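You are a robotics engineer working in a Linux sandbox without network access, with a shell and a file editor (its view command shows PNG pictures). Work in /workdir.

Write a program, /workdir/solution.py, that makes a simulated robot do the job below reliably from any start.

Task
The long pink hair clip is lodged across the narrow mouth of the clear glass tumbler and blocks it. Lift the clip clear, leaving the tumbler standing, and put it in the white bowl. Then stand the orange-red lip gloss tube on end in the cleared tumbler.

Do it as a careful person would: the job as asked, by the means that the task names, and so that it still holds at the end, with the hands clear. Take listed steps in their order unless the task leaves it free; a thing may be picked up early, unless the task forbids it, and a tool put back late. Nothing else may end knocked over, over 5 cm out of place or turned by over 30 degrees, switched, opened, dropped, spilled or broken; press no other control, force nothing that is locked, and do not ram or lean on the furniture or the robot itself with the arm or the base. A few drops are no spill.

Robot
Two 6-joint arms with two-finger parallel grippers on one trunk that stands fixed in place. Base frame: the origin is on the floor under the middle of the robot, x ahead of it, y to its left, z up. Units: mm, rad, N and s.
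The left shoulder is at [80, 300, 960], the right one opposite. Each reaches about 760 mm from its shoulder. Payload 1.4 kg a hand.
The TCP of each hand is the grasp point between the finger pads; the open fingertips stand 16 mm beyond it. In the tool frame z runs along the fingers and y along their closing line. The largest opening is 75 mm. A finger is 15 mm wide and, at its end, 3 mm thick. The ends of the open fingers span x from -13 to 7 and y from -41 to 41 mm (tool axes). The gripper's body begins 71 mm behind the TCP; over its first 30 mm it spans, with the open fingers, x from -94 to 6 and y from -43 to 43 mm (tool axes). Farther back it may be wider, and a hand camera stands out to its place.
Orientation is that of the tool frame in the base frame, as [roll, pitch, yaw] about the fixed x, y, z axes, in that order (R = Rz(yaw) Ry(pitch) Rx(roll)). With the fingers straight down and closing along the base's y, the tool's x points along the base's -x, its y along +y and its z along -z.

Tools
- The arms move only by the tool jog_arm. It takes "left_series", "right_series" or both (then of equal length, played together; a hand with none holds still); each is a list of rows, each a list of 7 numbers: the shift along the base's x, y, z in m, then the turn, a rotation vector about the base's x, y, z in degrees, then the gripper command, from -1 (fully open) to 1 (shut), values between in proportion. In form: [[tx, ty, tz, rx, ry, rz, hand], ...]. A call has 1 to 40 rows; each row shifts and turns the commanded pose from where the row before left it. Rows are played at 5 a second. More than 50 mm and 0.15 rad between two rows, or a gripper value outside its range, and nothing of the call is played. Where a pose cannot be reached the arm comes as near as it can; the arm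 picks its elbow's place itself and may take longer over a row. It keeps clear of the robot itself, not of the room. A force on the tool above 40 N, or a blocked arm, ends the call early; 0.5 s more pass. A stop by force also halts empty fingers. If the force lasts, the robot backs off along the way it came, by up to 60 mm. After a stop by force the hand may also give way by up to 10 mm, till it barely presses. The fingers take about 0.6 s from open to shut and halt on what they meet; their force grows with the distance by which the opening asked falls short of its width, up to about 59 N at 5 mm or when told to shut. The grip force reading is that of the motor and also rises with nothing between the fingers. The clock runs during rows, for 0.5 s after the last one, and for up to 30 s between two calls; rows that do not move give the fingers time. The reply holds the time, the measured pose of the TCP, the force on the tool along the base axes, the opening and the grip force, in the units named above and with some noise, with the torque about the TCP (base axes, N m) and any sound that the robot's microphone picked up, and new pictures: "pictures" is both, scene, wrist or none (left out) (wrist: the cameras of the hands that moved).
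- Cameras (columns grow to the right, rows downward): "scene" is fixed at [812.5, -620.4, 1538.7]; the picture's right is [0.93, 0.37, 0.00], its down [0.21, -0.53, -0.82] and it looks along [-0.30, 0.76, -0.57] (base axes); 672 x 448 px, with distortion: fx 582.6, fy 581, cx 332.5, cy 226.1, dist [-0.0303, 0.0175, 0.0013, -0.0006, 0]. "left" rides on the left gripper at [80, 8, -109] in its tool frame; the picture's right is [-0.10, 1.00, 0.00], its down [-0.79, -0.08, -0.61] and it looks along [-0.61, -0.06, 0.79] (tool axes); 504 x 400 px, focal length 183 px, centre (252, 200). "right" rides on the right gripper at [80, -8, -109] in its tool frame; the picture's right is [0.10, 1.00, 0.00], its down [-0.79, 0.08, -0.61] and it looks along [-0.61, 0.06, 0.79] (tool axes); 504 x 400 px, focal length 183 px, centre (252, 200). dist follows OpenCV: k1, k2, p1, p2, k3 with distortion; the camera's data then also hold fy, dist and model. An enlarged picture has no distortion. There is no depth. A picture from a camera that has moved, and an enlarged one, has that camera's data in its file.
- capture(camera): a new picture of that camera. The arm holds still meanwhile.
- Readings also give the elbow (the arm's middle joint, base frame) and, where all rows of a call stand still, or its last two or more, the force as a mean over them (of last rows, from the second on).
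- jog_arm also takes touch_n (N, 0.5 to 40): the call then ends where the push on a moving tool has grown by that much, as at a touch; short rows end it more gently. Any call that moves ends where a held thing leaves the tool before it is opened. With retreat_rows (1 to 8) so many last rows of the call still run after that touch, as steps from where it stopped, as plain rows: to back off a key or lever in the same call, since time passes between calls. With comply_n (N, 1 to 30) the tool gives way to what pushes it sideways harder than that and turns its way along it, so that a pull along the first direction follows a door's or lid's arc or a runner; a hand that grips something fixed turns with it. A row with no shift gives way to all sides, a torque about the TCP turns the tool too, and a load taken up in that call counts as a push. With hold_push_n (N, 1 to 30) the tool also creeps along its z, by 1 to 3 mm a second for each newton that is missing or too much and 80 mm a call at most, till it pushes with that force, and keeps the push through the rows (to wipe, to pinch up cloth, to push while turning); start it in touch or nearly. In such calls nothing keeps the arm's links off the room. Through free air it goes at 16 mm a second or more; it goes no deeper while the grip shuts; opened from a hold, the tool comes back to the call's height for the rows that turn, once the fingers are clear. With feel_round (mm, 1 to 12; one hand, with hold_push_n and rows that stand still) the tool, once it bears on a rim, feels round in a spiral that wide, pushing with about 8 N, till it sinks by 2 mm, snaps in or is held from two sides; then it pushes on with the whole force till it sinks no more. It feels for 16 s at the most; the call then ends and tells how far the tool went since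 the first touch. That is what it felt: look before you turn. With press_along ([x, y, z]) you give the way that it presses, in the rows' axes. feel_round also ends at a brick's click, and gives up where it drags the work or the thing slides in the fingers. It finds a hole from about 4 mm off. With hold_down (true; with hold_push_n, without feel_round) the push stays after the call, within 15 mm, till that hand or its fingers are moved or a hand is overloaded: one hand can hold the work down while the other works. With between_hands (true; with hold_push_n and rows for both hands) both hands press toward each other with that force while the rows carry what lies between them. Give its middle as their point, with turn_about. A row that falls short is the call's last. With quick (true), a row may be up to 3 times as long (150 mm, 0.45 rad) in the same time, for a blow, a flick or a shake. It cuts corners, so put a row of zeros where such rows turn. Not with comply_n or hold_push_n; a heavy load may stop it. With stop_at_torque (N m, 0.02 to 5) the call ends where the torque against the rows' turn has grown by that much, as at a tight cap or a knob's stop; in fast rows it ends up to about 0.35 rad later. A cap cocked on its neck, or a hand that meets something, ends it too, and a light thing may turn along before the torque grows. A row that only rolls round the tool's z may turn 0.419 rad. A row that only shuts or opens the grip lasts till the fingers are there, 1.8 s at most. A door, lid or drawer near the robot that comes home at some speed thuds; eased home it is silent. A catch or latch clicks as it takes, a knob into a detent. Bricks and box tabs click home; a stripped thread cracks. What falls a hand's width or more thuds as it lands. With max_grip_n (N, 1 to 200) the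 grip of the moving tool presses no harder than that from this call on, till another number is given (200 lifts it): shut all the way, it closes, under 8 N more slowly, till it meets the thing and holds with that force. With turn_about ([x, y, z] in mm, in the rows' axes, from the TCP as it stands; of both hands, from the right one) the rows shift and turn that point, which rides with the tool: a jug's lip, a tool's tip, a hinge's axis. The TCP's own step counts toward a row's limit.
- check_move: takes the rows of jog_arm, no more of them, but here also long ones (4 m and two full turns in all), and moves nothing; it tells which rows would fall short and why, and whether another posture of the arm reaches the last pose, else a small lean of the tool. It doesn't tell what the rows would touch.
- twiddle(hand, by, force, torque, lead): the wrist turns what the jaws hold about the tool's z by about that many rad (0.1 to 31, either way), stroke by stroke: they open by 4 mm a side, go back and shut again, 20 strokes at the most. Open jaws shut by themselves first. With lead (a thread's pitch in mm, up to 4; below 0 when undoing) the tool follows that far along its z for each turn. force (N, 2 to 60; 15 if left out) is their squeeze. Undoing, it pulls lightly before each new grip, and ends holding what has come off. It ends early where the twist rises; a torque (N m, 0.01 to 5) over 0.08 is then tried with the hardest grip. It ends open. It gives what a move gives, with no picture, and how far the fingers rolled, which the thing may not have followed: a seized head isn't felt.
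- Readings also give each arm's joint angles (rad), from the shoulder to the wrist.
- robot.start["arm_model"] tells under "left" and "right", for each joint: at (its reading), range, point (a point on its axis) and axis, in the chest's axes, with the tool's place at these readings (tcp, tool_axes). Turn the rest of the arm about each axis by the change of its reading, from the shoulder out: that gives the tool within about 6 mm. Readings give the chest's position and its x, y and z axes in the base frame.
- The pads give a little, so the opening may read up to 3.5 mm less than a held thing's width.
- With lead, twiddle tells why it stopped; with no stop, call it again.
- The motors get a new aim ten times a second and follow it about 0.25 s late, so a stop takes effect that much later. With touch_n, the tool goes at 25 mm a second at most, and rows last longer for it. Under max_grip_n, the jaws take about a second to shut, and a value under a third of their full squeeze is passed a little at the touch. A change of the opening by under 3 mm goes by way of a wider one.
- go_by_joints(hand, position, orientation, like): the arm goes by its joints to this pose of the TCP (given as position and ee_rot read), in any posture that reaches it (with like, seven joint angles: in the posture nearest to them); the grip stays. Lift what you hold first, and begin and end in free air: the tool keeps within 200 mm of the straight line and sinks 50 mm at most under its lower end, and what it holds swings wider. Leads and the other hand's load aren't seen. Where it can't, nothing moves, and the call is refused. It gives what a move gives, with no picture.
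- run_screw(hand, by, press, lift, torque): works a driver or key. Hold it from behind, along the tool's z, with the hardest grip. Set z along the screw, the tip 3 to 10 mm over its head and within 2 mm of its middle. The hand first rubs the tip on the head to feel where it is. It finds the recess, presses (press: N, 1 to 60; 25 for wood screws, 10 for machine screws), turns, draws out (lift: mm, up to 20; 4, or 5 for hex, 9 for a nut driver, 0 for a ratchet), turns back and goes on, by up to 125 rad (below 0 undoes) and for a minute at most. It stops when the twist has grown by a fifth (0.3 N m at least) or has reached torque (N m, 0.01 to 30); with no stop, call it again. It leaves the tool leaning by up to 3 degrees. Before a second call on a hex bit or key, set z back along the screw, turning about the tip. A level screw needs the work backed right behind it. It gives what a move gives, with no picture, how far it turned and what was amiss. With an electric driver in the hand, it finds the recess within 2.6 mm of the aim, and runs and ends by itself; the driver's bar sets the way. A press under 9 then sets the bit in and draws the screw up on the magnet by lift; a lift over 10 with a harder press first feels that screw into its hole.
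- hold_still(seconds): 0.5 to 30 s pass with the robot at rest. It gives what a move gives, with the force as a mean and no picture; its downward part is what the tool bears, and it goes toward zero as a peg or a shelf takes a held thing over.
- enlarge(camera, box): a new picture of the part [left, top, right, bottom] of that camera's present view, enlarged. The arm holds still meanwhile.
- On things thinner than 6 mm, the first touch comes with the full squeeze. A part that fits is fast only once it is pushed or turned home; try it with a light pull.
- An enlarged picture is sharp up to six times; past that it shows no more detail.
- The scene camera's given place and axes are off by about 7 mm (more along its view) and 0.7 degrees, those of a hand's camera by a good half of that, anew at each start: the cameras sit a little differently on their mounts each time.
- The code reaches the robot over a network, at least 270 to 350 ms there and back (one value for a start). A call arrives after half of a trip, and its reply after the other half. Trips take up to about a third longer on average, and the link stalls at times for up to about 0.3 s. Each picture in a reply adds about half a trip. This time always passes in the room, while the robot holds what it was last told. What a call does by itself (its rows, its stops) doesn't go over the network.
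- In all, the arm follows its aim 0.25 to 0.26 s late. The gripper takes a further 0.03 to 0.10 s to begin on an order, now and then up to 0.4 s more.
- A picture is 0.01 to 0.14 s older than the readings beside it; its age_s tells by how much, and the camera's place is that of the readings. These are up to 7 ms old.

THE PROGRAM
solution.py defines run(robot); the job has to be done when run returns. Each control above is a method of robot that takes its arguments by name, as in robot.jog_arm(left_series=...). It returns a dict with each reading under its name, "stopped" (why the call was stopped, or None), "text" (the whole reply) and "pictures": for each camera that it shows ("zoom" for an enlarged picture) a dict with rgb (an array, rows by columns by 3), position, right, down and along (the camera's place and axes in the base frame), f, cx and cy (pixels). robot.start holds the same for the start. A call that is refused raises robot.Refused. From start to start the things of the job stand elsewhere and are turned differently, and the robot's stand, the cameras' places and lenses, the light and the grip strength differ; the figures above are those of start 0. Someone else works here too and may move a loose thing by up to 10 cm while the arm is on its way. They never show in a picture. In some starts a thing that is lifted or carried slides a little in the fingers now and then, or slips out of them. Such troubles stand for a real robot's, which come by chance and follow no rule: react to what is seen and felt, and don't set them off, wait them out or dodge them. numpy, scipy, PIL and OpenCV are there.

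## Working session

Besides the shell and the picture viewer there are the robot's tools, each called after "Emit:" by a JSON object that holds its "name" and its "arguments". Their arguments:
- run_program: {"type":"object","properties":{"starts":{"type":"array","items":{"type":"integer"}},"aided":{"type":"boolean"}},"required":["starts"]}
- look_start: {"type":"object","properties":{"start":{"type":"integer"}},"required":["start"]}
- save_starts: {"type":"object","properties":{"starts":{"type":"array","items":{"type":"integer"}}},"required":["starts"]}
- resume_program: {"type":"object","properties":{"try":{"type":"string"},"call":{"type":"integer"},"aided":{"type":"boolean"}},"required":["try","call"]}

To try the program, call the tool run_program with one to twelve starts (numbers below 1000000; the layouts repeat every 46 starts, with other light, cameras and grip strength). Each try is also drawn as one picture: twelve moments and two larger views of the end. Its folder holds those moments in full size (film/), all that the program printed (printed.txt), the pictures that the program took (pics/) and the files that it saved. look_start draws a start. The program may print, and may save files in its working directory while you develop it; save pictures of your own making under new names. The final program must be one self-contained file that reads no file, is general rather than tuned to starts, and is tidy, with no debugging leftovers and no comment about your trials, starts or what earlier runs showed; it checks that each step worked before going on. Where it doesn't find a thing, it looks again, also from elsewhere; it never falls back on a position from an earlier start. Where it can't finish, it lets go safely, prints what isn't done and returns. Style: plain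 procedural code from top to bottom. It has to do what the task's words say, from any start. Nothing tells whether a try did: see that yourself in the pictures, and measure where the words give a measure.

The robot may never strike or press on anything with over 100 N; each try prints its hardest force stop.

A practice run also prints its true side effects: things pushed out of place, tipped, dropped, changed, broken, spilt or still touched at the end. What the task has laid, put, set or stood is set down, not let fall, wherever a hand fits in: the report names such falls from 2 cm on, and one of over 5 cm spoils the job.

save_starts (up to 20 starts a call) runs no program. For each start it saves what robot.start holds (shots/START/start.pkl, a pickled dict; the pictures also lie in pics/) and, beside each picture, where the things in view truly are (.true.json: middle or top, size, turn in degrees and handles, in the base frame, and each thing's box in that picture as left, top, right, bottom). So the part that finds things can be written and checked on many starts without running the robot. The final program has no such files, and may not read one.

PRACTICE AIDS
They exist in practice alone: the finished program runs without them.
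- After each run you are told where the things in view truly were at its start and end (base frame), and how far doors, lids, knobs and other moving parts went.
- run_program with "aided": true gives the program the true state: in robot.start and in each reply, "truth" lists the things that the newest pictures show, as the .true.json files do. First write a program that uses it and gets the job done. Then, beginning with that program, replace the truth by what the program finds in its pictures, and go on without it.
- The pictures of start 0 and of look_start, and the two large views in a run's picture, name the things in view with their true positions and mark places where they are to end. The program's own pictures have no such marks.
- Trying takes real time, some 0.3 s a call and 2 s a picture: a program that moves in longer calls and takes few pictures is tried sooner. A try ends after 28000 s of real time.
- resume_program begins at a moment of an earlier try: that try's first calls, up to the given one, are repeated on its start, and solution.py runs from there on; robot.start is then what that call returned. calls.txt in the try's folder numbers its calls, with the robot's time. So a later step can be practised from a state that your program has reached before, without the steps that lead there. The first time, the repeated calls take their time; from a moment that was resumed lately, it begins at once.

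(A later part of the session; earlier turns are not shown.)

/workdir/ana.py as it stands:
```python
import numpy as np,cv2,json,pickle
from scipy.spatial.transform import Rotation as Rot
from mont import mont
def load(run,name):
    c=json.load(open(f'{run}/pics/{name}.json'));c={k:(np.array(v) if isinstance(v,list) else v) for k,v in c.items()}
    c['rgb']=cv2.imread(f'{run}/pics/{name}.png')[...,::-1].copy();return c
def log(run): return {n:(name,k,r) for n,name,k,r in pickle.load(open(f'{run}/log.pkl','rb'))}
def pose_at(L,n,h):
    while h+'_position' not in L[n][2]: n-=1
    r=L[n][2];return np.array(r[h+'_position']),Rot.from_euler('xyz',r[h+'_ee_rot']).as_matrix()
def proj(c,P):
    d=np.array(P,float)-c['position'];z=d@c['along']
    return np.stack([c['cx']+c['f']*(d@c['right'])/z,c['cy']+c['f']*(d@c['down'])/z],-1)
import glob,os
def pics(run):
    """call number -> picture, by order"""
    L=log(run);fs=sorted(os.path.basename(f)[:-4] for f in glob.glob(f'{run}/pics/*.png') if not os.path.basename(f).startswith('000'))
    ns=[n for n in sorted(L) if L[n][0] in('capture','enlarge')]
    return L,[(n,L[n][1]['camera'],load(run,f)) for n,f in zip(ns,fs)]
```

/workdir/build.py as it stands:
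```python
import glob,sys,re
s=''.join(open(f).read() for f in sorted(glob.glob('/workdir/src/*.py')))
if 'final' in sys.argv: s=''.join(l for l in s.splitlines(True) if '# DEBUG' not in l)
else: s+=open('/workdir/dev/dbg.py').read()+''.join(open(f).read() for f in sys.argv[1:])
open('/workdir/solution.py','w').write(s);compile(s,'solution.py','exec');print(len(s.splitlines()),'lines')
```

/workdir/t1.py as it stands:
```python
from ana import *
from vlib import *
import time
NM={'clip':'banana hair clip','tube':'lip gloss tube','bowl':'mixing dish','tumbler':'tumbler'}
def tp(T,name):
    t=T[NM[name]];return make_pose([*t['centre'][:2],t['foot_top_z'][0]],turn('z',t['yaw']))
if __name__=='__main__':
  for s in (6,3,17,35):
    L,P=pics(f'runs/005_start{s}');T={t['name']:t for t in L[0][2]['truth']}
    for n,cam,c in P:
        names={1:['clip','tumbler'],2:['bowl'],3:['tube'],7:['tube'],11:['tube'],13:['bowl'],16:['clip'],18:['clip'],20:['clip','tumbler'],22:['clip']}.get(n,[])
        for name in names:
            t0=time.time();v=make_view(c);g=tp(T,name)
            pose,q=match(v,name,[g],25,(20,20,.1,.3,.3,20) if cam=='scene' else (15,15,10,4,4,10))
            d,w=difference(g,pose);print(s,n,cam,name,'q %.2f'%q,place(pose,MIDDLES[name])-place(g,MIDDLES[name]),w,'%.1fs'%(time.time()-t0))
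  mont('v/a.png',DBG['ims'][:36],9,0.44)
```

```bash
cd /workdir && cat src/60_plan.py
```

```text
# ---------------------------------------------------------------- planning

APPROACH = 78.0


def straddle(name, around, pitch, skew, flip, along, bite):
    """Tool poses in a thing's frame with a finger on each side of it, and its width between them.

    The fingers come from the side given by around, lean along the thing by pitch, stand askew to
    it by skew, meet it at the place along its length and reach past its middle line by bite.
    """
    frame = turn("YZ", np.column_stack([around, skew]))
    rotation = turn("x", pitch[:, None]) @ pointing(90 + flip, 0)
    overhang = -(rotation[:, 2] @ finger([15.5]).T).min(1)
    position = np.outer(along, (0, 1, 0)) + frame[..., 2] * (overhang - bite)[:, None]
    lengthwise = make_pose(MIDDLES[name]) if name == "clip" else make_pose(rotation=turn("x", 90))
    poses = lengthwise @ make_pose(position, frame @ rotation)
    x, y, z = np.moveaxis(place(np.linalg.inv(poses), SOLIDS[name]), -1, 0)
    between = np.where((x < 12) & (z < 20) & (x > z - 45), y, 0)
    low, high = between.min(1), between.max(1)
    return shifted(poses, poses[:, :3, 1] * ((low + high) / 2)[:, None]), high - low


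def clip_grips():
    """Grips on the clip. They reach well past its plate: held by its combs alone, it falls open."""
    def plate_edge(around):
        return np.maximum(14 * np.cos(np.radians(around)) - 11 * abs(np.sin(np.radians(around))), 0)

    common = (np.arange(-85, 86, 10), (0, 180), (-22, -11, 0, 11, 22))
    from_above = grid(np.arange(-45, 46, 7.5), np.arange(-21, 22, 7), (14, 9), *common)
    at_full_stretch = grid((-60, 60), (-7, 0, 7), (5, 7, 9), *common)
    on_the_counter = grid([0], [0], [-1], *common)
    from_a_side = grid(np.add.outer((90, 270), np.arange(-20, 21, 10)).ravel(), (-12, 0, 12), (3, 9), *common)
    from_below = grid((160, 180, 200), [0], (8, 14), *common)
    options = np.vstack([from_above, at_full_stretch, on_the_counter, from_a_side, from_below])
    around, skew, past, pitch, flip, along = options.T
    squared = np.where(around <= 60, 0, np.round(around / 90) * 90)
    # Pads that meet the plate's edge and the top of the clasp wedge the clip instead of squaring it.
    wedging = np.interp(around - squared, (-45, -30, 45, 55), (1, 0, 0, 1))
    poses, width = straddle("clip", around, pitch, skew, flip, along, plate_edge(around) + past)
    holds, _ = straddle("clip", squared, pitch, 0 * skew, flip, along, plate_edge(squared) + past)
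    cost = (((around - squared) / 22) ** 2 + (skew / 12) ** 2 + (along / 16) ** 2 + (pitch / 70) ** 6
            + (14 - past) / 3.5 + 3 * (around > 60) + 5 * wedging)
    grips = {"pose": poses, "hold": holds, "cost": cost, "least width": np.where(past > 0, 17.5, 14),
             "opening": width + 22 - np.minimum(abs(around - squared), 45) / 4}
    return {key: np.concatenate([grips[key], more]) for key, more in clip_pinches().items()}


def clip_pinches():
    """Grips with the fingertips on one end of the clip's plate, should it stand in the tumbler."""
    options = grid((-24, -12, 0, 12, 24), (-24, -12, 0, 12, 24), np.arange(0, 360, 10), (0, 180),
                   (-39, -32, 32, 39))
    options = options[np.sin(np.radians(options[:, 2])) * options[:, 4] <= 0]
    around, skew, _, flip, along = options.T
    poses, holds = (make_pose(np.outer(along, (0, 1, 0)) + UP * 3.5,
                              turn("YZX", options[:, :3] * kept) @ pointing(90 + flip, 0))
                    @ make_pose((1, 0, -8.5)) for kept in ((1, 1, 1), (0, 0, 1)))
    askew = np.hypot(around, skew)
    return {"pose": poses, "hold": holds, "cost": abs(along) / 4 + (askew / 14) ** 2,
            "least width": np.full(len(options), 17.5), "opening": 35 + askew / 4}


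def tube_grips():
    """Grips on the tube, best on its upper half with some length to spare should it slide down."""
    usual = grid(np.arange(0, 360, 10), np.arange(-60, 61, 5), [0], (0, 180),
                 (66, 76, 84, 91, 98), (4, 9, 17))
    lying_far_out = grid(np.arange(0, 360, 10), np.arange(-70, 71, 7), (-36, -18, 0, 18, 36), (0, 180),
                         (12, 60, 104), [4])
    options = np.vstack([usual, lying_far_out])
    makeshift = np.arange(len(options)) >= len(usual)
    poses, width = straddle("tube", *options.T)
    holds, _ = straddle("tube", *(options * (1, 1, 0, 1, 1, 1)).T)
    _, pitch, skew, _, along, bite = options.T
    cost = (abs(along - 82) / 12 + ((17 - bite) / 6) ** 2 + abs(pitch + 35) / 60
            + (skew / 18) ** 2 + 6 * makeshift)
    opening = width + np.where(makeshift, 12, 26)
    return {"pose": poses, "hold": holds, "opening": opening, "least width": np.full(len(options), 19.5),
            "cost": np.where(opening > WIDEST, np.inf, cost)}


def way_out(poses):
    """The direction in which open fingers leave a thing: back and up, between their pads."""
    x, z = np.minimum(poses[..., 2, 0], 0), np.minimum(poses[..., 2, 2] - 0.6, -0.1)
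    way = poses[..., :3, 0] * x[..., None] + poses[..., :3, 2] * z[..., None]
    return way / length(way)[..., None]


def hoist_for(job, name, pose):
    """How far a thing has to rise from this pose to be clear of what is round it."""
    vessel = in_vessel(job, name, pose)
    if vessel is None:
        return 35.0
    return middle_of(job, vessel)[2] + 22 - place(pose, SOLIDS[name])[:, 2].min()


def station_cost(job, hand, name, poses, openings, hoists, base):
    """Base plus the cost of taking or leaving a thing with the tool at each of these poses."""
    openings, hoists, cost = (np.broadcast_to(each, poses.shape[:-2]).astype(float)
                              for each in (openings, hoists, base))

    def on_the_way(some):
        raised = shifted(poses[some], np.outer(hoists[some], UP))
        backed = shifted(poses[some], APPROACH * way_out(poses[some]))
        return (strain(hand, raised) + posture_cost(job, hand, backed)) / 2

    def fingers(some):
        points = place(poses[some], finger_pair(FINGER_POINTS, openings[some]))
        barred = through_a_wall(job, np.stack(np.split(points, 2, -2))).any(0)
        return (7 * shortfall(gap(job, points, (name, "counter")), 8, -1.2)
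                + shortfall(points[..., 2].min(-1) - COUNTER, 3, 0) + np.where(barred, np.inf, 0))

    for extra in (lambda some: posture_cost(job, hand, poses[some]), on_the_way, fingers):
        left = np.argwhere(np.isfinite(cost))
        for some in np.array_split(left, len(left) // 3000 + 1):
            cost[tuple(some.T)] += extra(tuple(some.T))
    return cost


def turned_round(poses, name, spots, step):
    """The poses with their middles over each of the spots, turned about the vertical in steps."""
    centred = shifted(poses, -place(poses, MIDDLES[name]) * (1, 1, 0))
    frames = make_pose(np.asarray(spots)[:, None] * (1, 1, 0),
                       turn("z", np.arange(0, 360, step)[:, None]))
    return (frames.reshape(-1, 4, 4) @ centred[:, None]).reshape(-1, 4, 4)


def bowl_rests():
    """Poses of the clip slanting into a bowl at the origin, one end over the rim, or just above that."""
    (radii, heights), half = WALLS["bowl"][0].T, WALLS["bowl"][1]
    rests = []
    for slant, roll in grid((-40, -31, -22, -12, 12, 22, 31, 40), (-90, -60, -30, -15, 0, 15, 30, 60, 90)):
        rotation = turn("XY", (slant, roll))
        offsets = grid(np.arange(-8, 9, 2), [8 * np.sign(slant)], [0])
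        points = (SOLIDS["clip"] - MIDDLES["clip"]) @ rotation.T + offsets[:, None]
        radius = length(points[..., :2])
        under = np.where(radius < BOWL_RADIUS + 2, np.interp(radius + half, radii, heights) + half, 0)
        needed = (under - points[..., 2]).max(1)
        middle = offsets[needed.argmin()] + UP * needed.min()
        rests += [make_pose(middle + UP * above - rotation @ MIDDLES["clip"], rotation)
                  for above in (0, 7, 14)]
    return np.array(rests)


def final_poses(job, name):
    """Poses in which the clip may be left in the bowl, or the tube in the tumbler, with costs."""
    vessel = job["things"][GOALS[name]][:3, 3]
    if name == "tube":
        rests = make_pose(UP * TUMBLER_FLOOR)[None]
    else:
        rests = bowl_rests()
    poses = (make_pose(vessel, turn("z", np.arange(0, 360, 10)[:, None])) @ rests[:, None])
    poses = poses.reshape(-1, 4, 4)
    height = place(poses, MIDDLES[name])[:, 2]
    fall = height - height.min()
    return poses, fall / 5 + np.maximum(fall - 17, 0) + 2 * abs(poses[:, 2, 0])


def hoists_for(job, name, poses):
    return np.array([hoist_for(job, name, pose) for pose in poses])


def nearest_hand(job, name):
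    return min(SIDES, key=lambda hand: length(middle_of(job, name) - arm_base(hand)))


def plan_transfer(job, name, start, targets, target_costs):
    """The cheapest hand, grip and target for carrying a thing from one pose to one of several."""
    grips, hoists = job["grips"][name], hoists_for(job, name, targets)
    fingers = place(start @ grips["pose"], finger_pair(finger((15.5, 6, -4)), grips["opening"]))
    wall_between = through_a_wall(job, fingers - UP * (7 if in_vessel(job, name, start) else 0))
    costs = np.where(wall_between, np.inf, grips["cost"])
    best = {"cost": np.inf, "hand": nearest_hand(job, name)}
    for hand in SIDES:
        taking = station_cost(job, hand, name, start @ grips["pose"], grips["opening"],
                              hoist_for(job, name, start), costs)
        order = np.argsort(taking)[:np.isfinite(taking).sum()]
        order = order[np.sort(np.unique(grips["hold"][order].round(2), True, axis=0)[1])]
        for some in np.array_split(order, len(order) // 20 + 1):
            base = taking[some, None] + target_costs
            total = station_cost(job, hand, name, targets @ grips["hold"][some, None], 44, hoists,
                                 np.where(base < best["cost"], base, np.inf))
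            if total.min(initial=np.inf) < best["cost"]:
                row, column = np.unravel_index(total.argmin(), total.shape)
                best = {key: values[some[row]] for key, values in grips.items()}
                best.update(cost=total.min(), hand=hand, target=targets[column])
    return best


def counter_poses(job, name, start, anyhow=False):
    """Poses in which a thing may be left on bare counter for a new grip, with costs."""
    spots = grid(np.arange(560, 690, 32), np.arange(-160, 360, 40), [COUNTER])
    view = scene_view(job)
    pixels = project(view, spots[:, None] + grid(np.arange(-40, 41, 10), np.arange(-40, 41, 10), [0]))
    bare = (sample(view["saturation"], pixels) < 0.2) & (abs(sample(view["value"], pixels) - 1) < 0.5)
    tips = grid((0, -20, 20), (0, -45, 45, -90, 90)) if name == "clip" else grid((0, 90), (0,))
    ways = np.concatenate([make_pose(rotation=turn("XY", tips if anyhow else [(0, 0)])), [start]])
    ways = ways[:len(ways) - (support_of(name, start) is not None)]
    ways = shifted(ways, np.outer(COUNTER - place(ways, SOLIDS[name])[..., 2].min(-1), UP))
    poses = turned_round(ways, name, spots, 20)
    costs = np.tile(np.repeat(5 * (1 - bare.mean(1)) + length(spots - start[:3, 3]) / 250, 18), len(ways))
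    costs += 3 * shortfall(gap(job, place(poses, SOLIDS[name]), (name, "counter")), 70, 25)
    return poses[np.isfinite(costs)], costs[np.isfinite(costs)]


def onward_costs(job, name, poses):
    """About what it costs to carry a thing to its vessel from each of these poses on the counter."""
    some = np.flatnonzero(job["grips"][name]["cost"] < 10)[::11 if name == "tube" else 31]
    grips = {key: values[some] for key, values in job["grips"][name].items()}
    finals, final_costs = (each[::1 if name == "tube" else 7] for each in final_poses(job, name))
    least = np.full(len(poses), np.inf)
    for hand in SIDES:
        leaving = station_cost(job, hand, name, finals @ grips["hold"][:, None], 44,
                               hoists_for(job, name, finals), final_costs).min(1) + grips["cost"]
        for index in np.flatnonzero(np.isfinite(leaving)):
            base = np.where(leaving[index] < least, leaving[index], np.inf)
            least = np.minimum(least, station_cost(job, hand, name, poses @ grips["pose"][index],
                                                   grips["opening"][index], 35, base))
    return least


def plan_move(job, name):
    """How to get a thing into its vessel: at once or, where that is hard, by way of the counter."""
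    start = job["things"][name]
    plan = dict(plan_transfer(job, name, start, *final_poses(job, name)), vessel=GOALS[name])
    if plan["cost"] > (5 if name == "tube" else 25):
        poses, costs = counter_poses(job, name, start)
        costs = costs + onward_costs(job, name, poses) + 2.5
        places = poses[np.isfinite(costs)], costs[np.isfinite(costs)]
        relay = dict(plan_transfer(job, name, start, *places), vessel=None, places=places)
        plan = min(plan, relay, key=lambda each: each["cost"])
    debug_plan(job, name, plan)  # DEBUG
    return plan
```

```bash
cd /workdir && cat src/70_act.py
```

```text
# ---------------------------------------------------------------- handling

SQUEEZE = {"clip": 25.0, "tube": 30.0}
# Below this opening the pads have turned a thing that they met askew square to themselves.
SQUARED_WIDTH = {"clip": 23.5, "tube": 28.5}
SWINGS = make_pose(rotation=turn("y", [[0], [-20], [20], [-45], [45]]))


def withdraw(job, hand):
    """Draw the open fingers back from whatever they are round, the soft joints' play taken up first."""
    for _ in range(4):
        before = tool_pose(job, hand)
        glide(job, hand, shifted(before, UP * 8))
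        if tool_pose(job, hand)[2, 3] > before[2, 3] + 1.5:
            break
    tool = tool_pose(job, hand)
    return glide(job, hand, shifted(tool, APPROACH * way_out(tool)))


def park(job, hand):
    rest = make_pose((370, 320 * SIDES[hand], COUNTER + 200), pointing(0, 5))
    if length(tool_pose(job, hand)[:3, 3] - rest[:3, 3]) > 40:
        travel(job, hand, rest)


def let_go(job, hand):
    """Open the fingers a little and draw them away."""
    name, in_hand = job["held"][hand]
    job["held"][hand], job["things"][name] = None, tool_pose(job, hand) @ in_hand
    set_opening(job, hand, min(job["reading"][hand + "_grip_width"] + 20, WIDEST))
    jog(job, hand, np.zeros((2, 6)))
    debug_truth(job, name, "released")  # DEBUG
    withdraw(job, hand)


def tube_in_hand(view, before, others):
    """The held tube's pose in the tool frame: unmoved unless it fits clearly better slid or swung."""
    in_hand, to_beat = before, 0.4
    unmoved = [([pose], 12, (2, 1, 2, 2, 4, 2)) for pose in (before, *others)]
    slid = ([before], 45, (10, 1, 10, 2, 5, 2))
    swung = (list(SWINGS @ before), 55, (10, 1, 10, 2, 10, 2))
    for guesses, slack, spread in (*unmoved, slid, swung):
        pose, quality = match(view, "tube", guesses, slack, spread)
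        if quality > to_beat:
            in_hand = pose
        if quality > to_beat or slack < 45:
            to_beat = max(to_beat, quality + 0.15)
    DBG["q"] = to_beat - 0.15  # DEBUG
    # Smaller turns than this are within the error of the fit.
    if lean(np.linalg.inv(before) @ in_hand) < 7:
        return shifted(before, place(in_hand, MIDDLES["tube"]) - place(before, MIDDLES["tube"]))
    return in_hand


def clip_in_hand(view, before, others):
    """The held clip's pose in the tool frame; it may have slid, or swung about the pads."""
    in_hand, quality = trace_clip(view, [before, *others], grid([0], np.arange(-60, 61, 7.5), [0]), 25,
                                  (8, 1.5, 8, 7, 15, 7), np.linalg.inv(before)[:3, 3])
    return in_hand if quality >= FAIR_FIT["clip"] else before


def check_hold(job, hand, others=()):
    """Measure how the thing now sits in the fingers. False if it has left them.

    others are further ways in which it may sit there without having slid.
    """
    name, before = job["held"][hand]
    jog(job, hand, np.zeros((2, 6)))
    if job["reading"][hand + "_grip_width"] < 4:
        return False
    around = outline_of(name, tool_pose(job, hand) @ SWINGS @ before).reshape(-1, 3)
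    view = dict(hand_view(job, hand, around, 20) or hand_view(job, hand), pose=job["mounts"][hand])
    measure = clip_in_hand if name == "clip" else tube_in_hand
    job["held"][hand] = (name, measure(view, before, others))
    debug_held(job, hand, before, float(DBG["q"]))  # DEBUG
    return True


def check_lean(job, hand):
    """Correct the held tube's lean by the fixed camera, which sees it from another side."""
    name, in_hand = job["held"][hand]
    tool = tool_pose(job, hand)
    pose = tool @ in_hand
    view = scene_view(job, outline_of(name, pose), 30)
    if view is not None:
        seen, quality = match(view, name, [pose], 25, (10, 10, 10, 5, 5, 1))
        if quality > 0.7:
            ray = (pose[:3, 3] - view["pose"][:3, 3]) @ pose[:3, :3] * (1, 1, 0)
            axis = pose[:3, :3] @ ray / length(ray)
            turned = nudged(tool, np.r_[0, 0, 0, axis * (difference(pose, seen)[1] @ axis)])
            job["held"][hand] = (name, np.linalg.inv(tool) @ turned @ in_hand)
        debug_held(job, hand, in_hand, quality)  # DEBUG


def avoid_grip(job, name, plan):
    """Make the grip that has just failed, and those like it, less attractive."""
    grips = job["grips"][name]
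    change = (grips["pose"] - plan["pose"]) * (1, 1, 1, 1 / 25)
    grips["cost"] = grips["cost"] + 2 * (length(change.reshape(-1, 16)) < 0.4)


def close_in(job, hand, goals):
    """Go through poses that lie close together, making up for the joints' lag at each.

    False if something holds the hand up; the push is then taken off again.
    """
    behind = np.zeros(6)
    for goal in goals:
        if not settle(job, hand, goal, tries=1):
            return False
        behind += np.concatenate(difference(goal, tool_pose(job, hand)))
        debug(job, "  in", difference(goal, tool_pose(job, hand))[0] @ goal[:3, :3])  # DEBUG
        if behind[:3] @ way_out(goal) > 27:
            pieces = int(length(behind) / 8) + 1
            jog(job, hand, [behind / pieces] * pieces)
            return False
    return True


def pick_up(job, name, plan):
    """Close in on a thing by the hand's camera, grip it and lift it. False if that fails."""
    hand = plan["hand"]

    def station(distance):
        goal = job["things"][name] @ plan["pose"]
        return shifted(goal, distance * way_out(goal))

    job["opening"][hand] = plan["opening"]
    if not (travel(job, hand, station(APPROACH)) and look(job, hand, name, 20)
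            and settle(job, hand, station(APPROACH), 7)):
        return False
    if not (close_in(job, hand, [station(distance) for distance in (57, 45, 32, 18)])
            and fit_of(job, hand, name, 8, learn=False) > 0.35
            and close_in(job, hand, [station(-job["deeper"])] * 4)
            and tool_pose(job, hand)[2, 3] < station(0)[2, 3] + 5):
        print(f"The fingers did not get round the {name}.")
        avoid_grip(job, name, plan)
        withdraw(job, hand)
        return False
    debug_truth(job, name, "before closing", hand, station(0))  # DEBUG
    set_opening(job, hand, 0.0, max_grip_n=SQUEEZE[name])
    pose, tool, width = job["things"].pop(name), tool_pose(job, hand), job["reading"][hand + "_grip_width"]
    as_met = np.linalg.inv(tool) @ pose
    job["held"][hand] = (name, as_met)
    job["site of"].pop(name, None)
    debug(job, "closed", width, job["reading"][hand + "_grip_force"])  # DEBUG
    if width < plan["least width"]:
        print(f"The fingers have no proper hold on the {name}.")
        job["deeper"] = min(job["deeper"] + 3, 6)
        avoid_grip(job, name, plan)
        let_go(job, hand)
        return False
    job["deeper"] = 0
    settle(job, hand, shifted(tool, UP * hoist_for(job, name, pose)), 6)
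    if width < SQUARED_WIDTH[name] and not np.allclose(plan["hold"], plan["pose"]):
        squared = np.linalg.inv(plan["hold"]) @ plan["pose"] @ as_met
        roll = squared[:3, 1] * (difference(squared, as_met)[1] @ squared[:3, 1])
        rolled = [nudged(squared, np.r_[0, 0, 0, share * roll]) for share in (0.5, 1)]
        job["held"][hand] = (name, squared)
        check_hold(job, hand, [as_met] + rolled * (name == "clip"))
    return True


def release_pose(job, plan, firmness):
    """Where the tool has to be to leave what it holds, and how high above that it can arrive.

    The greater the firmness, the more it keeps to the target that was chosen before.
    """
    hand = plan["hand"]
    name, in_hand = job["held"][hand]
    targets, costs = final_poses(job, name) if plan["vessel"] else plan["places"]
    tools, hoists = targets @ np.linalg.inv(in_hand), hoists_for(job, name, targets)
    astray = length((targets[:, :3, :3] - plan["target"][:3, :3]).reshape(-1, 9))
    costs = station_cost(job, hand, name, tools, job["reading"][hand + "_grip_width"] + 20, hoists,
                         costs + firmness * astray)
    debug(job, "release cost", costs.min())  # DEBUG
    if not np.isfinite(costs.min()):
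        return None, None
    plan["target"] = targets[costs.argmin()]
    return tools[costs.argmin()], hoists[costs.argmin()]


def lower(job, hand, goal, beyond):
    """Go down to a pose, and up to beyond mm on, till the hand stalls, and ease off the push.

    False if it stalls too high. lost is how far the command has run ahead, the joints' play aside.
    """
    height, lost, overshoot = tool_pose(job, hand)[2, 3] - goal[2, 3], -20.0, 0.0
    while height > -beyond and lost < np.interp(height, (4, 12), (8, 25)):
        step = np.clip(height - 9, 3.5, 35)
        if not glide(job, hand, shifted(goal, UP * (height - step)), 7.0):
            return False
        sunk = height - (tool_pose(job, hand)[2, 3] - goal[2, 3])
        overshoot = np.clip(overshoot + sunk - step, 0, 12)
        height, lost = height - sunk, lost + step - sunk if abs(sunk) < 0.4 * step else -overshoot
        debug(job, "  down", step, difference(goal, tool_pose(job, hand))[0])  # DEBUG
    if lost > 4:
        glide(job, hand, shifted(tool_pose(job, hand), UP * (lost - 4)))
    return height < 15


def centred_on(job, hand, vessel, goal):
    """The goal, moved along with the vessel if a last look from right above shows that well."""
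    before = job["things"].get(vessel)
    if vessel is None or fit_of(job, hand, vessel, 18, learn=False) < 0.45:
        return goal
    return shifted(goal, (job["things"][vessel] - before)[:3, 3] * (1, 1, 0))


def carry(job, plan):
    """Carry what the hand holds over its place, make sure of that place and lower it there.

    False if the thing is still in the air and in the fingers.
    """
    hand, vessel = plan["hand"], plan["vessel"]
    name, sure = job["held"][hand][0], False
    for attempt in range(7):
        if not check_hold(job, hand):
            print(f"The {name} has slipped out of the fingers.")
            return True
        if sure and name == "tube":
            check_lean(job, hand)
        goal, hoist = release_pose(job, plan, 2 + 3 * attempt ** 2)
        if goal is None:
            break
        above = shifted(goal, UP * hoist)
        shift, spin = difference(tool_pose(job, hand), above)
        if sure and length(shift) < 55 and length(spin) < 15:
            if settle(job, hand, above, 5) and lower(job, hand, centred_on(job, hand, vessel, goal),
                                                     3 if name == "clip" else 10):
                debug_truth(job, name, "down", hand, goal)  # DEBUG
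                return True
            settle(job, hand, above, 6)
            sure = False
        elif travel(job, hand, shifted(above, UP * 28)):
            sure = vessel is None or still_there(job, hand, vessel)
            if not sure:
                print(f"The {vessel} is not seen where it stood; looking for it.")
                park(job, OTHER[hand])
                inspect(job, hand, vessel)
    return False


def put_aside(job, hand):
    """Leave what the hand holds on bare counter."""
    name, in_hand = job["held"][hand]
    print(f"Setting the {name} down on the counter.")
    pose = tool_pose(job, hand) @ in_hand
    plan = {"hand": hand, "vessel": None, "target": pose, "places": counter_poses(job, name, pose, True)}
    if not carry(job, plan):
        tool = tool_pose(job, hand)
        lowest = place(tool @ job["held"][hand][1], SOLIDS[name])[:, 2].min()
        lower(job, hand, shifted(tool, UP * (COUNTER - lowest)), 10)
    let_go(job, hand)


# ---------------------------------------------------------------- the job

STEPS = {"clip": "the hair clip is not in the bowl",
         "tube": "the lip gloss tube does not stand in the tumbler"}


def clip_shows_in_bowl(job, source):
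    bowl = job["things"]["bowl"]
    view = view_from(job, source, outline_of("bowl", bowl), 10)
    if view is None:
        return False
    middle = silhouette(view, [circle(BOWL_RADIUS - 20, BOWL_HEIGHT)], bowl)
    debug(job, "pink share", source, colour_mask(view, "clip")[middle > 0].mean(), debug_error("clip", job["things"]["clip"]))  # DEBUG
    return (colour_mask(view, "clip") * middle).sum() > 0.1 * middle.sum()


def is_done(job, hand, name):
    """Look whether the clip shows in the middle of the bowl, or the tube upright in the tumbler."""
    if name == "clip":
        inspect(job, hand, "bowl")
        return clip_shows_in_bowl(job, hand)
    inspect(job, hand, "tube")
    inspect(job, hand, "tumbler")
    return in_vessel(job, name, job["things"][name]) == "tumbler" and lean(job["things"][name]) < 10


def bring(job, name):
    """Get a thing into its vessel, and see that it is there."""
    for _ in range(8):
        plan = plan_move(job, name)
        hand = plan["hand"]
        park(job, OTHER[hand])
        if hand not in job["ready"]:
            calibrate_mount(job, hand)
        if plan["vessel"]:
            inspect(job, hand, plan["vessel"])
        inspect(job, hand, name)
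        holder = in_vessel(job, name, job["things"][name])
        if holder and look(job, hand, holder, 28):
            look(job, hand, name, 28)
        elif name == "clip":
            look_under_clip(job, hand)
        plan = plan_move(job, name)
        if not np.isfinite(plan["cost"]):
            raise RuntimeError(f"neither hand can take the {name} and reach the {GOALS[name]} with it")
        if plan["hand"] == hand and pick_up(job, name, plan):
            if carry(job, plan):
                let_go(job, hand)
            else:
                put_aside(job, hand)
            if plan["vessel"] and is_done(job, hand, name):
                return
        inspect(job, hand, name)
    raise RuntimeError(f"the {name} would not go into the {GOALS[name]}")


def begin(robot):
    """All that the program knows about the robot and the things."""
    job = {"robot": robot, "reading": robot.start, "things": {}, "sightings": [], "sites": [], "site of": {},
           "scene spots": {}, "scene shift": np.zeros(3), "offsets": {hand: np.zeros(6) for hand in SIDES},
           "opening": dict.fromkeys(SIDES, WIDEST), "held": dict.fromkeys(SIDES), "ready": set(),
           "greys": {source: [] for source in ("scene", *SIDES)}, "deeper": 0,
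           "grips": {"clip": clip_grips(), "tube": tube_grips()}}
    job["mounts"] = {hand: np.linalg.inv(read_pose(job, hand)) @ camera_pose(robot.start["pictures"][hand])
                     for hand in SIDES}
    return job


def clear_hands(job):
    """Set down whatever is still held and draw both hands back from the counter."""
    for hand in SIDES:
        try:
            if job["held"][hand]:
                put_aside(job, hand)
            park(job, hand)
        except (RuntimeError, ValueError, job["robot"].Refused) as trouble:
            print(f"The {hand} hand could not be drawn back: {trouble}.")


def run(robot):
    robot = debug_robot(robot)  # DEBUG
    job, left_to_do = begin(robot), list(STEPS)
    clear_hands(job)
    try:
        for name in ("bowl", "tube", "clip"):
            find(job, name)
        if not look_under_clip(job, "scene"):
            find(job, "tumbler")
        for name in STEPS:
            bring(job, name)
            left_to_do.remove(name)
        clear_hands(job)
        if not (clip_shows_in_bowl(job, "scene") or is_done(job, nearest_hand(job, "bowl"), "clip")):
            left_to_do.append("clip")
            bring(job, "clip")
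            left_to_do.remove("clip")
    except (RuntimeError, ValueError, robot.Refused) as trouble:
        print(f"Stopping: {trouble}.")
    clear_hands(job)
    for name in left_to_do:
        print(f"Not done: {STEPS[name]}.")
    if not left_to_do:
        print("The hair clip lies in the bowl and the lip gloss tube stands in the tumbler.")
```

Emit:
{"name": "save_starts", "arguments": {"starts": [40,41,42,43,44,45]}}

```text
shots/40: start.pkl, pics/000_scene.true.json, pics/000_right.true.json, pics/000_left.true.json
shots/41: start.pkl, pics/000_scene.true.json, pics/000_right.true.json, pics/000_left.true.json
shots/42: start.pkl, pics/000_scene.true.json, pics/000_right.true.json, pics/000_left.true.json
shots/43: start.pkl, pics/000_scene.true.json, pics/000_right.true.json, pics/000_left.true.json
shots/44: start.pkl, pics/000_scene.true.json, pics/000_right.true.json, pics/000_left.true.json
shots/45: start.pkl, pics/000_scene.true.json, pics/000_right.true.json, pics/000_left.true.json
```

```bash
cd /workdir && cat src/10_head.py src/20_geom.py src/40_arm.py
```

```text
"""Lift the hair clip off the tumbler, lay it in the bowl, stand the lip gloss in the tumbler.

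Poses are 4 x 4 matrices in the base frame, in mm. The pose of a thing has its origin in the
middle of its underside; z points up through it, and y runs along the clip.
"""
import itertools

import cv2
import numpy as np
from scipy.spatial import KDTree
from scipy.spatial.transform import Rotation

COUNTER = 820.0
WORK_AREA = ((440.0, 920.0), (-330.0, 560.0))
UP = np.array([0.0, 0.0, 1.0])

TUMBLER_RADIUS, TUMBLER_HEIGHT, TUMBLER_FLOOR = 38.3, 92.0, 12.0
BOWL_RADIUS, BOWL_HEIGHT, BOWL_FLOOR = 51.5, 46.0, 5.0
TUBE_RADIUS, TUBE_LENGTH, TUBE_FOOT = 14.0, 118.0, 22.0
GOALS = {"clip": "bowl", "tube": "tumbler"}


# ---------------------------------------------------------------- geometry

def make_pose(position=(0, 0, 0), rotation=np.eye(3)):
    position, rotation = np.asarray(position, float), np.asarray(rotation, float)
    pose = np.zeros(np.broadcast_shapes(position.shape[:-1], rotation.shape[:-2]) + (4, 4))
    pose[..., :3, :3], pose[..., :3, 3], pose[..., 3, 3] = rotation, position, 1.0
    return pose


def turn(axes, degrees):
    """Rotation matrix or matrices from Euler angles."""
    return Rotation.from_euler(axes, degrees, degrees=True).as_matrix()


def twist(degrees):
    """Rotation matrix or matrices from a rotation vector."""
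    return Rotation.from_rotvec(degrees, degrees=True).as_matrix()


def place(pose, points):
    """Points given in a pose's own frame, in the frame around it."""
    points = np.asarray(points, float)
    if points.ndim == 1:
        return pose[..., :3, :3] @ points + pose[..., :3, 3]
    return points @ np.swapaxes(pose[..., :3, :3], -1, -2) + pose[..., None, :3, 3]


def shifted(pose, shift):
    return make_pose(pose[..., :3, 3] + shift, pose[..., :3, :3])


def nudged(pose, change, pivot=(0, 0, 0)):
    """The pose shifted by change[:3] and turned by change[3:6] about one of its own points."""
    rotation = twist(change[3:6]) @ pose[:3, :3]
    return make_pose(place(pose, pivot) + change[:3] - rotation @ pivot, rotation)


def difference(start, end):
    """Shift (mm) and rotation vector (degrees) that lead from one pose to the other."""
    spin = Rotation.from_matrix(end[:3, :3] @ start[:3, :3].T).as_rotvec(degrees=True)
    return end[:3, 3] - start[:3, 3], spin


def length(vector):
    return np.linalg.norm(vector, axis=-1)


def lean(pose):
    """Angle between a pose's z and the vertical, in degrees."""
    return np.degrees(np.arccos(np.clip(pose[..., 2, 2], -1, 1)))


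def grid(*values):
    """All combinations of the values, one to a row."""
    return np.stack(np.meshgrid(*values, indexing="ij"), -1).reshape(-1, len(values)).astype(float)


def circle(radius, height, count=32):
    angle = np.arange(count) * 2 * np.pi / count
    return np.column_stack([radius * np.cos(angle), radius * np.sin(angle), np.full(count, height)])


def arch(side, rise, opened, count=13):
    """Middle line of one of the clip's two combs, from the hinge to the free end."""
    t = np.linspace(0, 1, count)
    line = np.column_stack([np.full(count, side), -88.8 * t, rise * np.sin(np.pi * t)])
    return line @ turn("x", -opened).T + (0, 43.7, 5.9)


def comb(line, radius=4.9):
    """Points round a comb's back and down its teeth to the plate."""
    along = np.gradient(line, axis=0)
    normal = np.cross(along / length(along)[:, None], (1, 0, 0))
    rings = [line + c[0] * np.array([1, 0, 0]) + c[1] * normal for c in circle(radius, 0, 10)]
    return np.vstack(rings + [[(line[0, 0], -38, 2), (line[0, 0], 38, 2)]])


def finger(levels, across=(0, 1), through=(0, 1)):
    """Points of the finger on the tool's +y side, its pad at y = 0, at these values of z."""
    stations = (-62, -50, -37, -20, -10, 0, 10, 15.5)
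    thickness = np.interp(levels, stations, (24, 22, 17.7, 10.6, 7.5, 5, 3, 2.2))
    edge = np.interp(levels, stations, (-93, -62, -48, -35, -26, -17.5, -8.5, -3.5))
    return np.array([(7 + a * (e - 7), b * t, z) for z, t, e in zip(levels, thickness, edge)
                     for a in across for b in through])


def finger_pair(points, opening):
    """Both fingers' points in the tool frame, for one opening or for many."""
    points = points + np.multiply.outer(opening, [[0, 0.5, 0]])
    return np.concatenate([points, points * (1, -1, 1)], -2)


# What the cameras see of each thing, as convex parts, and the middle of that.
OUTLINES = {
    "clip": [grid((-10.8, 10.8), np.linspace(-45.7, 45.7, 19), (0.3, 2.7)),
             comb(arch(-4.8, 7.4, 0.0)), comb(arch(4.8, 19.4, 10.8))],
    "tube": [np.vstack([circle(r, z) for r, z in ((12.9, TUBE_FOOT), (13.65, 110), (13.5, 113),
                                                  (12, 115.5), (8.5, 117.2), (5, TUBE_LENGTH))])],
    "bowl": [circle(BOWL_RADIUS, BOWL_HEIGHT - 0.5, 64)],
    "tumbler": [circle(TUMBLER_RADIUS, TUMBLER_HEIGHT - 1, 64)],
}
CLIP_BODY = OUTLINES["clip"][:1] + [part[first:first + 20] for part in OUTLINES["clip"][1:]
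                                    for first in range(0, 120, 10)]
MIDDLES = {"clip": (0, 0, 14), "tube": (0, 0, 70), "bowl": (0, 0, 45.5), "tumbler": (0, 0, 91)}


# ---------------------------------------------------------------- the arms

SIDES = {"left": 1.0, "right": -1.0}
OTHER = {"left": "right", "right": "left"}
SHOULDER_AHEAD, UPPER_ARM, FOREARM, WRIST = 20.0, 264.0, 252.3, 74.0
WRIST_IN_TOOL = (-44.0, 0.0, -166.4)
FINGERS_DOWN = np.diag([-1.0, 1.0, -1.0])
WIDEST = 75.0


def arm_base(hand):
    return np.array([60.0, 300.0 * SIDES[hand], 960.0])


def bearing(hand, point):
    """Direction of a point from the arm's base, in degrees."""
    x, y = np.asarray(point)[:2] - arm_base(hand)[:2]
    return np.degrees(np.arctan2(y, x))


def pointing(heading, tilt):
    """Tool rotation with the fingers leaning from straight down by tilt, toward the heading."""
    return turn("ZY", np.stack(np.broadcast_arrays(heading, -np.asarray(tilt)), -1)) @ FINGERS_DOWN


def joints_for(hand, pose):
    """Swing, upper arm's rise, elbow's bend, wrist's pitch, wrist's yaw and roll, in degrees."""
    x, y, height = np.moveaxis(place(pose, WRIST_IN_TOOL) - arm_base(hand), -1, 0)
    swing = np.arctan2(y, x)
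    out = np.stack([np.cos(swing), np.sin(swing), 0 * swing], -1)
    tool_x, tool_z = pose[..., :3, 0], pose[..., :3, 2]
    pitch = np.arctan2(tool_z[..., 2], (tool_z * out).sum(-1))
    yaw = np.arcsin(np.clip((tool_z * np.cross(UP, out)).sum(-1), -1, 1))
    under = out * np.sin(pitch)[..., None] - UP * np.cos(pitch)[..., None]
    roll = np.arctan2((np.cross(under, tool_x) * tool_z).sum(-1), (under * tool_x).sum(-1))
    ahead = np.hypot(x, y) - SHOULDER_AHEAD - WRIST * np.cos(pitch)
    above = height - WRIST * np.sin(pitch)
    cosine = (ahead ** 2 + above ** 2 - UPPER_ARM ** 2 - FOREARM ** 2) / (2 * UPPER_ARM * FOREARM)
    bend = np.arccos(np.clip(cosine, -1, 1))
    rise = (np.arctan2(above, ahead)
            + np.arctan2(FOREARM * np.sin(bend), UPPER_ARM + FOREARM * np.cos(bend)))
    return np.degrees(np.stack([swing, rise, bend, rise - bend - pitch, yaw, roll], -1))


def pose_for(hand, joints):
    swing, rise, bend, wrist, yaw, roll = np.moveaxis(joints, -1, 0)
    slopes = np.radians([rise, rise - bend, rise - bend - wrist])
    ahead = SHOULDER_AHEAD + np.tensordot((UPPER_ARM, FOREARM, WRIST), np.cos(slopes), 1)
    above = np.tensordot((UPPER_ARM, FOREARM, WRIST), np.sin(slopes), 1)
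    centre = np.stack([ahead * np.cos(np.radians(swing)), ahead * np.sin(np.radians(swing)), above], -1)
    rotation = pointing(swing, 90 + rise - bend - wrist) @ turn("XZ", np.stack([-yaw, roll], -1))
    return make_pose(arm_base(hand) + centre - rotation @ WRIST_IN_TOOL, rotation)


def short_of_stretch(joints, bend):
    """Joints for nearly the same pose, drawn in as far as it takes to keep this bend in the elbow."""
    return joints + max(bend - joints[2], 0) * np.array([0, 0.5, 1, -0.5, 0, 0])


def shortfall(value, wanted, least):
    """A cost: 0 from wanted upward, 1 at least, and infinite below that."""
    return np.where(value < least, np.inf, np.clip((wanted - value) / (wanted - least), 0, 1) ** 2)


def strain(hand, poses):
    """A cost that grows as the poses bring the arm's joints near their ends."""
    _, rise, bend, wrist, yaw, roll = np.moveaxis(joints_for(hand, poses), -1, 0)
    return (2 * shortfall(bend, 34, 12) + shortfall(-bend, -135, -150) + shortfall(-rise, -115, -135)
            + shortfall(-abs(wrist - 13.8), -72, -84) + shortfall(-abs(yaw), -68, -82)
            + shortfall(-abs(roll), -100, -114))


def with_offsets(hand, poses, offsets):
    """The poses that the tool takes if the joints stand off by these degrees."""
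    joints = joints_for(hand, poses)
    return pose_for(hand, joints + offsets) @ np.linalg.inv(pose_for(hand, joints)) @ poses


# ---------------------------------------------------------------- clearance

SLIDE = 18.0
FINGER_POINTS = np.vstack([finger((15.5, 11, 6, 1, -4, -10, -16), (0, 0.33, 0.67, 1)),
                           finger((-23, -31, -40, -50, -62), (0, 0.3, 1))])
# Balls (x, y, z, radius in the tool frame) round the gripper's body, its motors and its camera.
BODY_BALLS = np.vstack([grid((-6, -32, -58, -84), (-32, 0, 32), [-76], [15]),
                        grid([-44], [0], (-105, -135, -165), [33]), [(-105, 0, -166, 45)],
                        grid((5, 25, 45, 65), [0], [-120], [11]), grid([86], (-7, 7), [-117], [17])])
SOLIDS = {
    "clip": np.vstack([OUTLINES["clip"][0][::2], OUTLINES["clip"][1][::3], OUTLINES["clip"][2][::2]]),
    "tube": np.vstack([circle(TUBE_RADIUS, z, 8) for z in np.linspace(0, TUBE_LENGTH, 12)]),
}
# Middle line of each vessel's wall as (radius, height), and half of its thickness.
WALLS = {
    "tumbler": (np.array([(0, TUMBLER_FLOOR - 1.7), (33.5, TUMBLER_FLOOR - 1.7),
                          (TUMBLER_RADIUS, TUMBLER_HEIGHT - 1.7)]), 1.7),
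    "bowl": (np.array([(0, 3), (27, 3), (40, 16), (47.5, 31), (50, BOWL_HEIGHT - 2)]), 2.0),
    "tube": (np.array([(0, 8), (0, TUBE_LENGTH - 12)]), TUBE_RADIUS),
}


def distance_to(name, pose, points):
    """Distance of points from the surface of a thing."""
    local = (points - pose[:3, 3]) @ pose[:3, :3]
    if name == "clip":
        return length(np.maximum(abs(local - (0, 0, 18)) - (6, 41, 13), 0)) - 5
    line, half = WALLS[name]
    radius, height = np.hypot(local[..., 0], local[..., 1]), local[..., 2]
    nearest = np.inf
    for (r, z), (dr, dz) in zip(line, np.diff(line, axis=0)):
        t = np.clip(((radius - r) * dr + (height - z) * dz) / (dr * dr + dz * dz), 0, 1)
        nearest = np.minimum(nearest, (radius - r - t * dr) ** 2 + (height - z - t * dz) ** 2)
    return np.sqrt(nearest) - half


def gap(job, points, without=(), radii=0.0):
    """Least distance of each set of points from the counter and the things on it."""
    nearest = points[..., 2] - COUNTER + (np.inf if "counter" in without else 0)
    for name, pose in job["things"].items():
        if name not in without:
            nearest = np.minimum(nearest, distance_to(name, pose, points))
    return (nearest - radii).min(-1)


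def through_a_wall(job, points):
    """Whether each set of points reaches, below a vessel's rim, to both sides of its wall."""
    through = False
    for name in GOALS.values():
        (radii, heights), local = WALLS[name][0][1:].T, points - job["things"][name][:3, 3]
        below = local[..., 2] < heights[-1]
        inside = length(local[..., :2]) < np.interp(local[..., 2], heights, radii)
        through = through | (below & inside).any(-1) & (below & ~inside).any(-1)
    return through


def body_gap(job, poses):
    """Least distance of the hand behind its fingers from the counter and the things on it."""
    return gap(job, place(poses, BODY_BALLS[:, :3]), radii=BODY_BALLS[:, 3])


def posture_cost(job, hand, poses):
    """A cost for poses that strain the arm, crowd the hand's body or swing it out to the wall."""
    cost = strain(hand, poses)
    fine = np.isfinite(cost)
    outmost = (place(poses[fine], BODY_BALLS[:, :3])[..., 1] * SIDES[hand] + BODY_BALLS[:, 3]).max(-1)
    cost[fine] += (3 * shortfall(body_gap(job, poses[fine]), 22, 6)
                   + 4 * shortfall(-outmost, -470, -590))
    return cost


def free_room(job, hand, poses):
    """Least distance from everything else of the hand and of what it holds, should that slide down."""
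    points = finger_pair(FINGER_POINTS, job["reading"][hand + "_grip_width"])
    other_hand = place(tool_pose(job, OTHER[hand]), (-20, 0, -100))
    room = (length(place(poses, BODY_BALLS[:, :3]) - other_hand) - BODY_BALLS[:, 3]).min(-1) - 150
    room = np.minimum(room, np.minimum(body_gap(job, poses), gap(job, place(poses, points))))
    if job["held"][hand]:
        name, in_hand = job["held"][hand]
        for slide in (0, SLIDE):
            room = np.minimum(room, gap(job, place(poses @ in_hand, SOLIDS[name]) - UP * slide))
    return room


# ---------------------------------------------------------------- moving

def read_pose(job, hand):
    reading = job["reading"]
    rotation = Rotation.from_euler("xyz", reading[hand + "_ee_rot"]).as_matrix()
    return make_pose(reading[hand + "_position"], rotation)


def tool_pose(job, hand):
    """The tool's pose: the reading, corrected by what the hand's camera has shown."""
    return with_offsets(hand, read_pose(job, hand), job["offsets"][hand])


def jog(job, hand, steps, **options):
    """Play steps of (mm, degrees) with the hand's present grip. False if the robot stopped them."""
    grip = float(np.clip(1 - 2 * job["opening"][hand] / WIDEST, -1, 1))
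    rows = [[*(step[:3] / 1000).tolist(), *step[3:].tolist(), grip] for step in np.array(steps, float)]
    for first in range(0, len(rows), 40):
        job["reading"] = job["robot"].jog_arm(**{hand + "_series": rows[first:first + 40]}, **options)
        if job["reading"]["stopped"]:
            print(f"The {hand} arm was stopped: {job['reading']['stopped']}")
            return False
    return True


def set_opening(job, hand, opening, **options):
    job["opening"][hand] = opening
    return jog(job, hand, [np.zeros(6)], **options)


def eased(start, end, pace):
    """Fractions of the way between two poses, slow at both ends, in steps of about pace mm."""
    shift, spin = difference(start, end)
    count = int(np.ceil(max(length(shift), 4 * length(spin), 0.1) / pace))
    return (1 - np.cos(np.pi * np.arange(1, count + 1) / count)) / 2


def glide(job, hand, goal, pace=12.0):
    """Go straight to a pose."""
    start, goal = tool_pose(job, hand), pose_for(hand, short_of_stretch(joints_for(hand, goal), 12))
    shares = np.diff(eased(start, goal, pace), prepend=0)
    return jog(job, hand, np.outer(shares, np.concatenate(difference(start, goal))))


def settle(job, hand, goal, within=1.5, tries=3):
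    """Take out what the soft joints have left of the way."""
    for _ in range(tries):
        shift, spin = difference(tool_pose(job, hand), goal)
        if length(shift) < within and length(spin) < within:
            break
        if not glide(job, hand, goal, 6.0):
            return False
    return True


def route(hand, stations):
    """Poses along a way that leads through these sets of joint angles."""
    legs = [pose_for(hand, stations[0])[None]]
    for start, end in itertools.pairwise(stations):
        if abs(end - start).max() > 0.01:
            count = int(np.ceil(abs((end - start) * (1, 1, 0.6, 0.5, 0.45, 0.4)).max() / 2.2)) + 1
            shares = (1 - np.cos(np.pi * np.arange(1, count + 1) / count)) / 2
            legs.append(pose_for(hand, start + np.outer(shares, end - start)))
    return np.concatenate(legs)


def travel(job, hand, goal):
    """Go to a pose, raising the arm on the way by as much as it takes to pass over everything."""
    start, end = joints_for(hand, tool_pose(job, hand)), short_of_stretch(joints_for(hand, goal), 20)
    ends = free_room(job, hand, pose_for(hand, np.array([start, end])))

    def raised(joints, degrees):
        return joints + (0, degrees, 0, np.clip(94 - joints[3], 0, degrees), 0, 0)

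    best = (np.inf, None)
    for first, second in sorted(itertools.product((0, 4, 8, 13, 19), repeat=2), key=sum):
        if first + second >= best[0]:
            break
        poses = route(hand, [start, raised(start, first), raised(end, second), end])
        gone = [length(poses[:, :3, 3] - poses[index, :3, 3]) for index in (0, -1)]
        wanted = np.minimum(28, np.minimum(ends[0] + 0.2 * gone[0], ends[1] + 0.2 * gone[1]) - 2)
        cost = first + second + 4 * max(0, (wanted - free_room(job, hand, poses)).max())
        if cost < best[0]:
            best = (cost, poses)
    steps = []
    for before, after in itertools.pairwise(with_offsets(hand, best[1], -job["offsets"][hand])):
        step = np.concatenate(difference(before, after))
        pieces = int(max(length(step[:3]) / 42, length(step[3:]) / 8)) + 1
        steps += [step / pieces] * pieces
    return jog(job, hand, steps)
```

```bash
cd /workdir && cat t6.py; cat brief.sh; ls runs | tail -14; ls runs/022_43 runs/022_43/film; cat runs/022_43/printed.txt
```

```text
from t1 import *
from kin import truth
import sys
t0=time.time();G={'clip':clip_grips(),'tube':tube_grips()};print([len(g['pose']) for g in G.values()],time.time()-t0)
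def mk(i):
    T=truth(i)
    job={'grips':G,'things':{n:tp(T,n) for n in NM if NM[n] in T},'offsets':{h:np.zeros(6) for h in SIDES},'held':dict.fromkeys(SIDES),'reading':{}}
    job['things'].setdefault('tube',make_pose((690,-70,820)))
    for h in SIDES: job['reading'].update({h+'_position':[300,400*SIDES[h]*3,1030],h+'_ee_rot':[np.pi,0,np.pi],h+'_grip_width':46})
    return job
def desc(h,P):
    j=joints_for(h,P);return 'tilt %3.0f side %3.0f bend %3.0f'%(np.degrees(np.arccos(-P[2,2])),np.degrees(np.arcsin(P[2,1])),j[2])
if __name__=='__main__':
  for i in map(int,sys.argv[2:]) if sys.argv[2:] else range(40):
    job=mk(i);name=sys.argv[1]
    if name=='tube': del job['things']['clip']
    t0=time.time();st=job['things'][name];p=plan_transfer(job,name,st,*final_poses(job,name))
    if np.isfinite(p['cost']):
        g=p['pose'];print(i,p['hand'],'%.1f w%.0f'%(p['cost'],p['opening']),g[:3,3].round(),'skew %.0f'%np.degrees(np.arcsin(g[1,1])),desc(p['hand'],st@g),'|',desc(p['hand'],p['target']@p['hold']),np.degrees(np.arcsin(p['target'][2,:2])).round(),'h%.0f'%(place(p.get('target',st),MIDDLES[name])[2]-820),'%.0fs'%(time.time()-t0))
    else: print(i,'none','h%.0f'%(place(p.get('target',st),MIDDLES[name])[2]-820),'%.0fs'%(time.time()-t0))
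# usage: brief.sh run start...
r=$1; shift
for s in "$@"; do echo == $s; grep -E "PLAN|closed|held|] down|pink|before closing" runs/${r}_start$s/debug.txt | sed -E 's/ at \[[^]]*\]//; s/ +/ /g; s/\[ /[/g' | cut -c1-140; done
021_start196
021_start200
022_start1000
022_start2000
022_start3000
022_start40
022_start4001
022_start41
022_start42
022_start43
022_start44
022_start45
022_start5000
022_start6000ls: cannot access 'runs/022_43': No such file or directory
ls: cannot access 'runs/022_43/film': No such file or directory
cat: runs/022_43/printed.txt: No such file or directory
```

```bash
cd /workdir && python3 build.py >/dev/null; python3 t6.py clip 40 41 42 43 44 45; python3 build.py final; ls runs/022_start43 runs/022_start43/film; cat runs/022_start43/printed.txt; cat runs/022_start44/printed.txt; cat steps.py; wc -l runs/022_start43/calls.txt
```

```text
[51760, 49680] 2.338820457458496
40 left 3.0 w44 [-0.  0.  3.] skew 0 tilt  35 side   0 bend  45 | tilt  47 side   0 bend  43 [ 0. 12.] h51 3s
41 left 2.2 w41 [ 0. -0.  6.] skew -0 tilt  29 side -15 bend  39 | tilt  47 side   0 bend  53 [  0. -22.] h43 2s
42 left 2.9 w45 [1. 0. 4.] skew -0 tilt  36 side   8 bend  45 | tilt  47 side   0 bend  43 [  0. -12.] h51 2s
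43 left 19.1 w35 [ 0. 47.  7.] skew -0 tilt  60 side   0 bend  87 | tilt  64 side  59 bend  30 [59. 31.] h54 2s
44 left 19.1 w43 [-4. 40.  4.] skew 24 tilt  80 side -22 bend  59 | tilt  59 side   0 bend  35 [ 0. 31.] h56 2s
45 left 2.5 w40 [ 1. -0.  7.] skew -0 tilt  27 side -22 bend  41 | tilt  37 side   0 bend  45 [  0. -22.] h43 3s
1794 lines
runs/022_start43:
calls.txt
film
film.png
pics
printed.txt
solution.py

runs/022_start43/film:
00_0s.png
01_6s.png
02_8s.png
03_18s.png
04_33s.png
05_44s.png
06_70s.png
07_80s.png
08_97s.png
09_111s.png
10_125s.png
11_133s.png
Setting the clip down on the counter.
Stopping: neither hand can take the clip and reach the bowl with it.
Not done: the hair clip is not in the bowl.
Not done: the lip gloss tube does not stand in the tumbler.
The left arm was stopped: stopped in row 2 (left hand): the force on the tool passed its limit at 40 N (the readings are from after the stop); the commanded pose is now the measured one
The left arm was stopped: stopped in row 7 (left hand): the force on the tool passed its limit at 40 N (the readings are from after the stop); the commanded pose is now the measured one
The hair clip lies in the bowl and the lip gloss tube stands in the tumbler.
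import sys,numpy as np
from ana import log
np.set_printoptions(suppress=True,linewidth=200,precision=1)
L=log('runs/%s_start%s'%tuple(sys.argv[1].split('_')));a,b=int(sys.argv[2]),int(sys.argv[3]);last=None
for n in range(a,b+1):
    name,k,r=L[n]
    if name!='jog_arm': print(n,name,k.get('camera'));continue
    h='left' if 'left_series' in k else 'right';rows=np.array(k[h+'_series']);p=np.array(r[h+'_position'])
    print(n,h,len(rows),'cmd',rows[:,:3].sum(0)*1000,rows[:,3:6].sum(0),'moved',None if last is None else p-last,'pos',p,'F',np.array(r[h+'_wrist_force']),'w',r[h+'_grip_width'],r['stopped'] or '',r.get('sound',''));last=p
68 runs/022_start43/calls.txt
```

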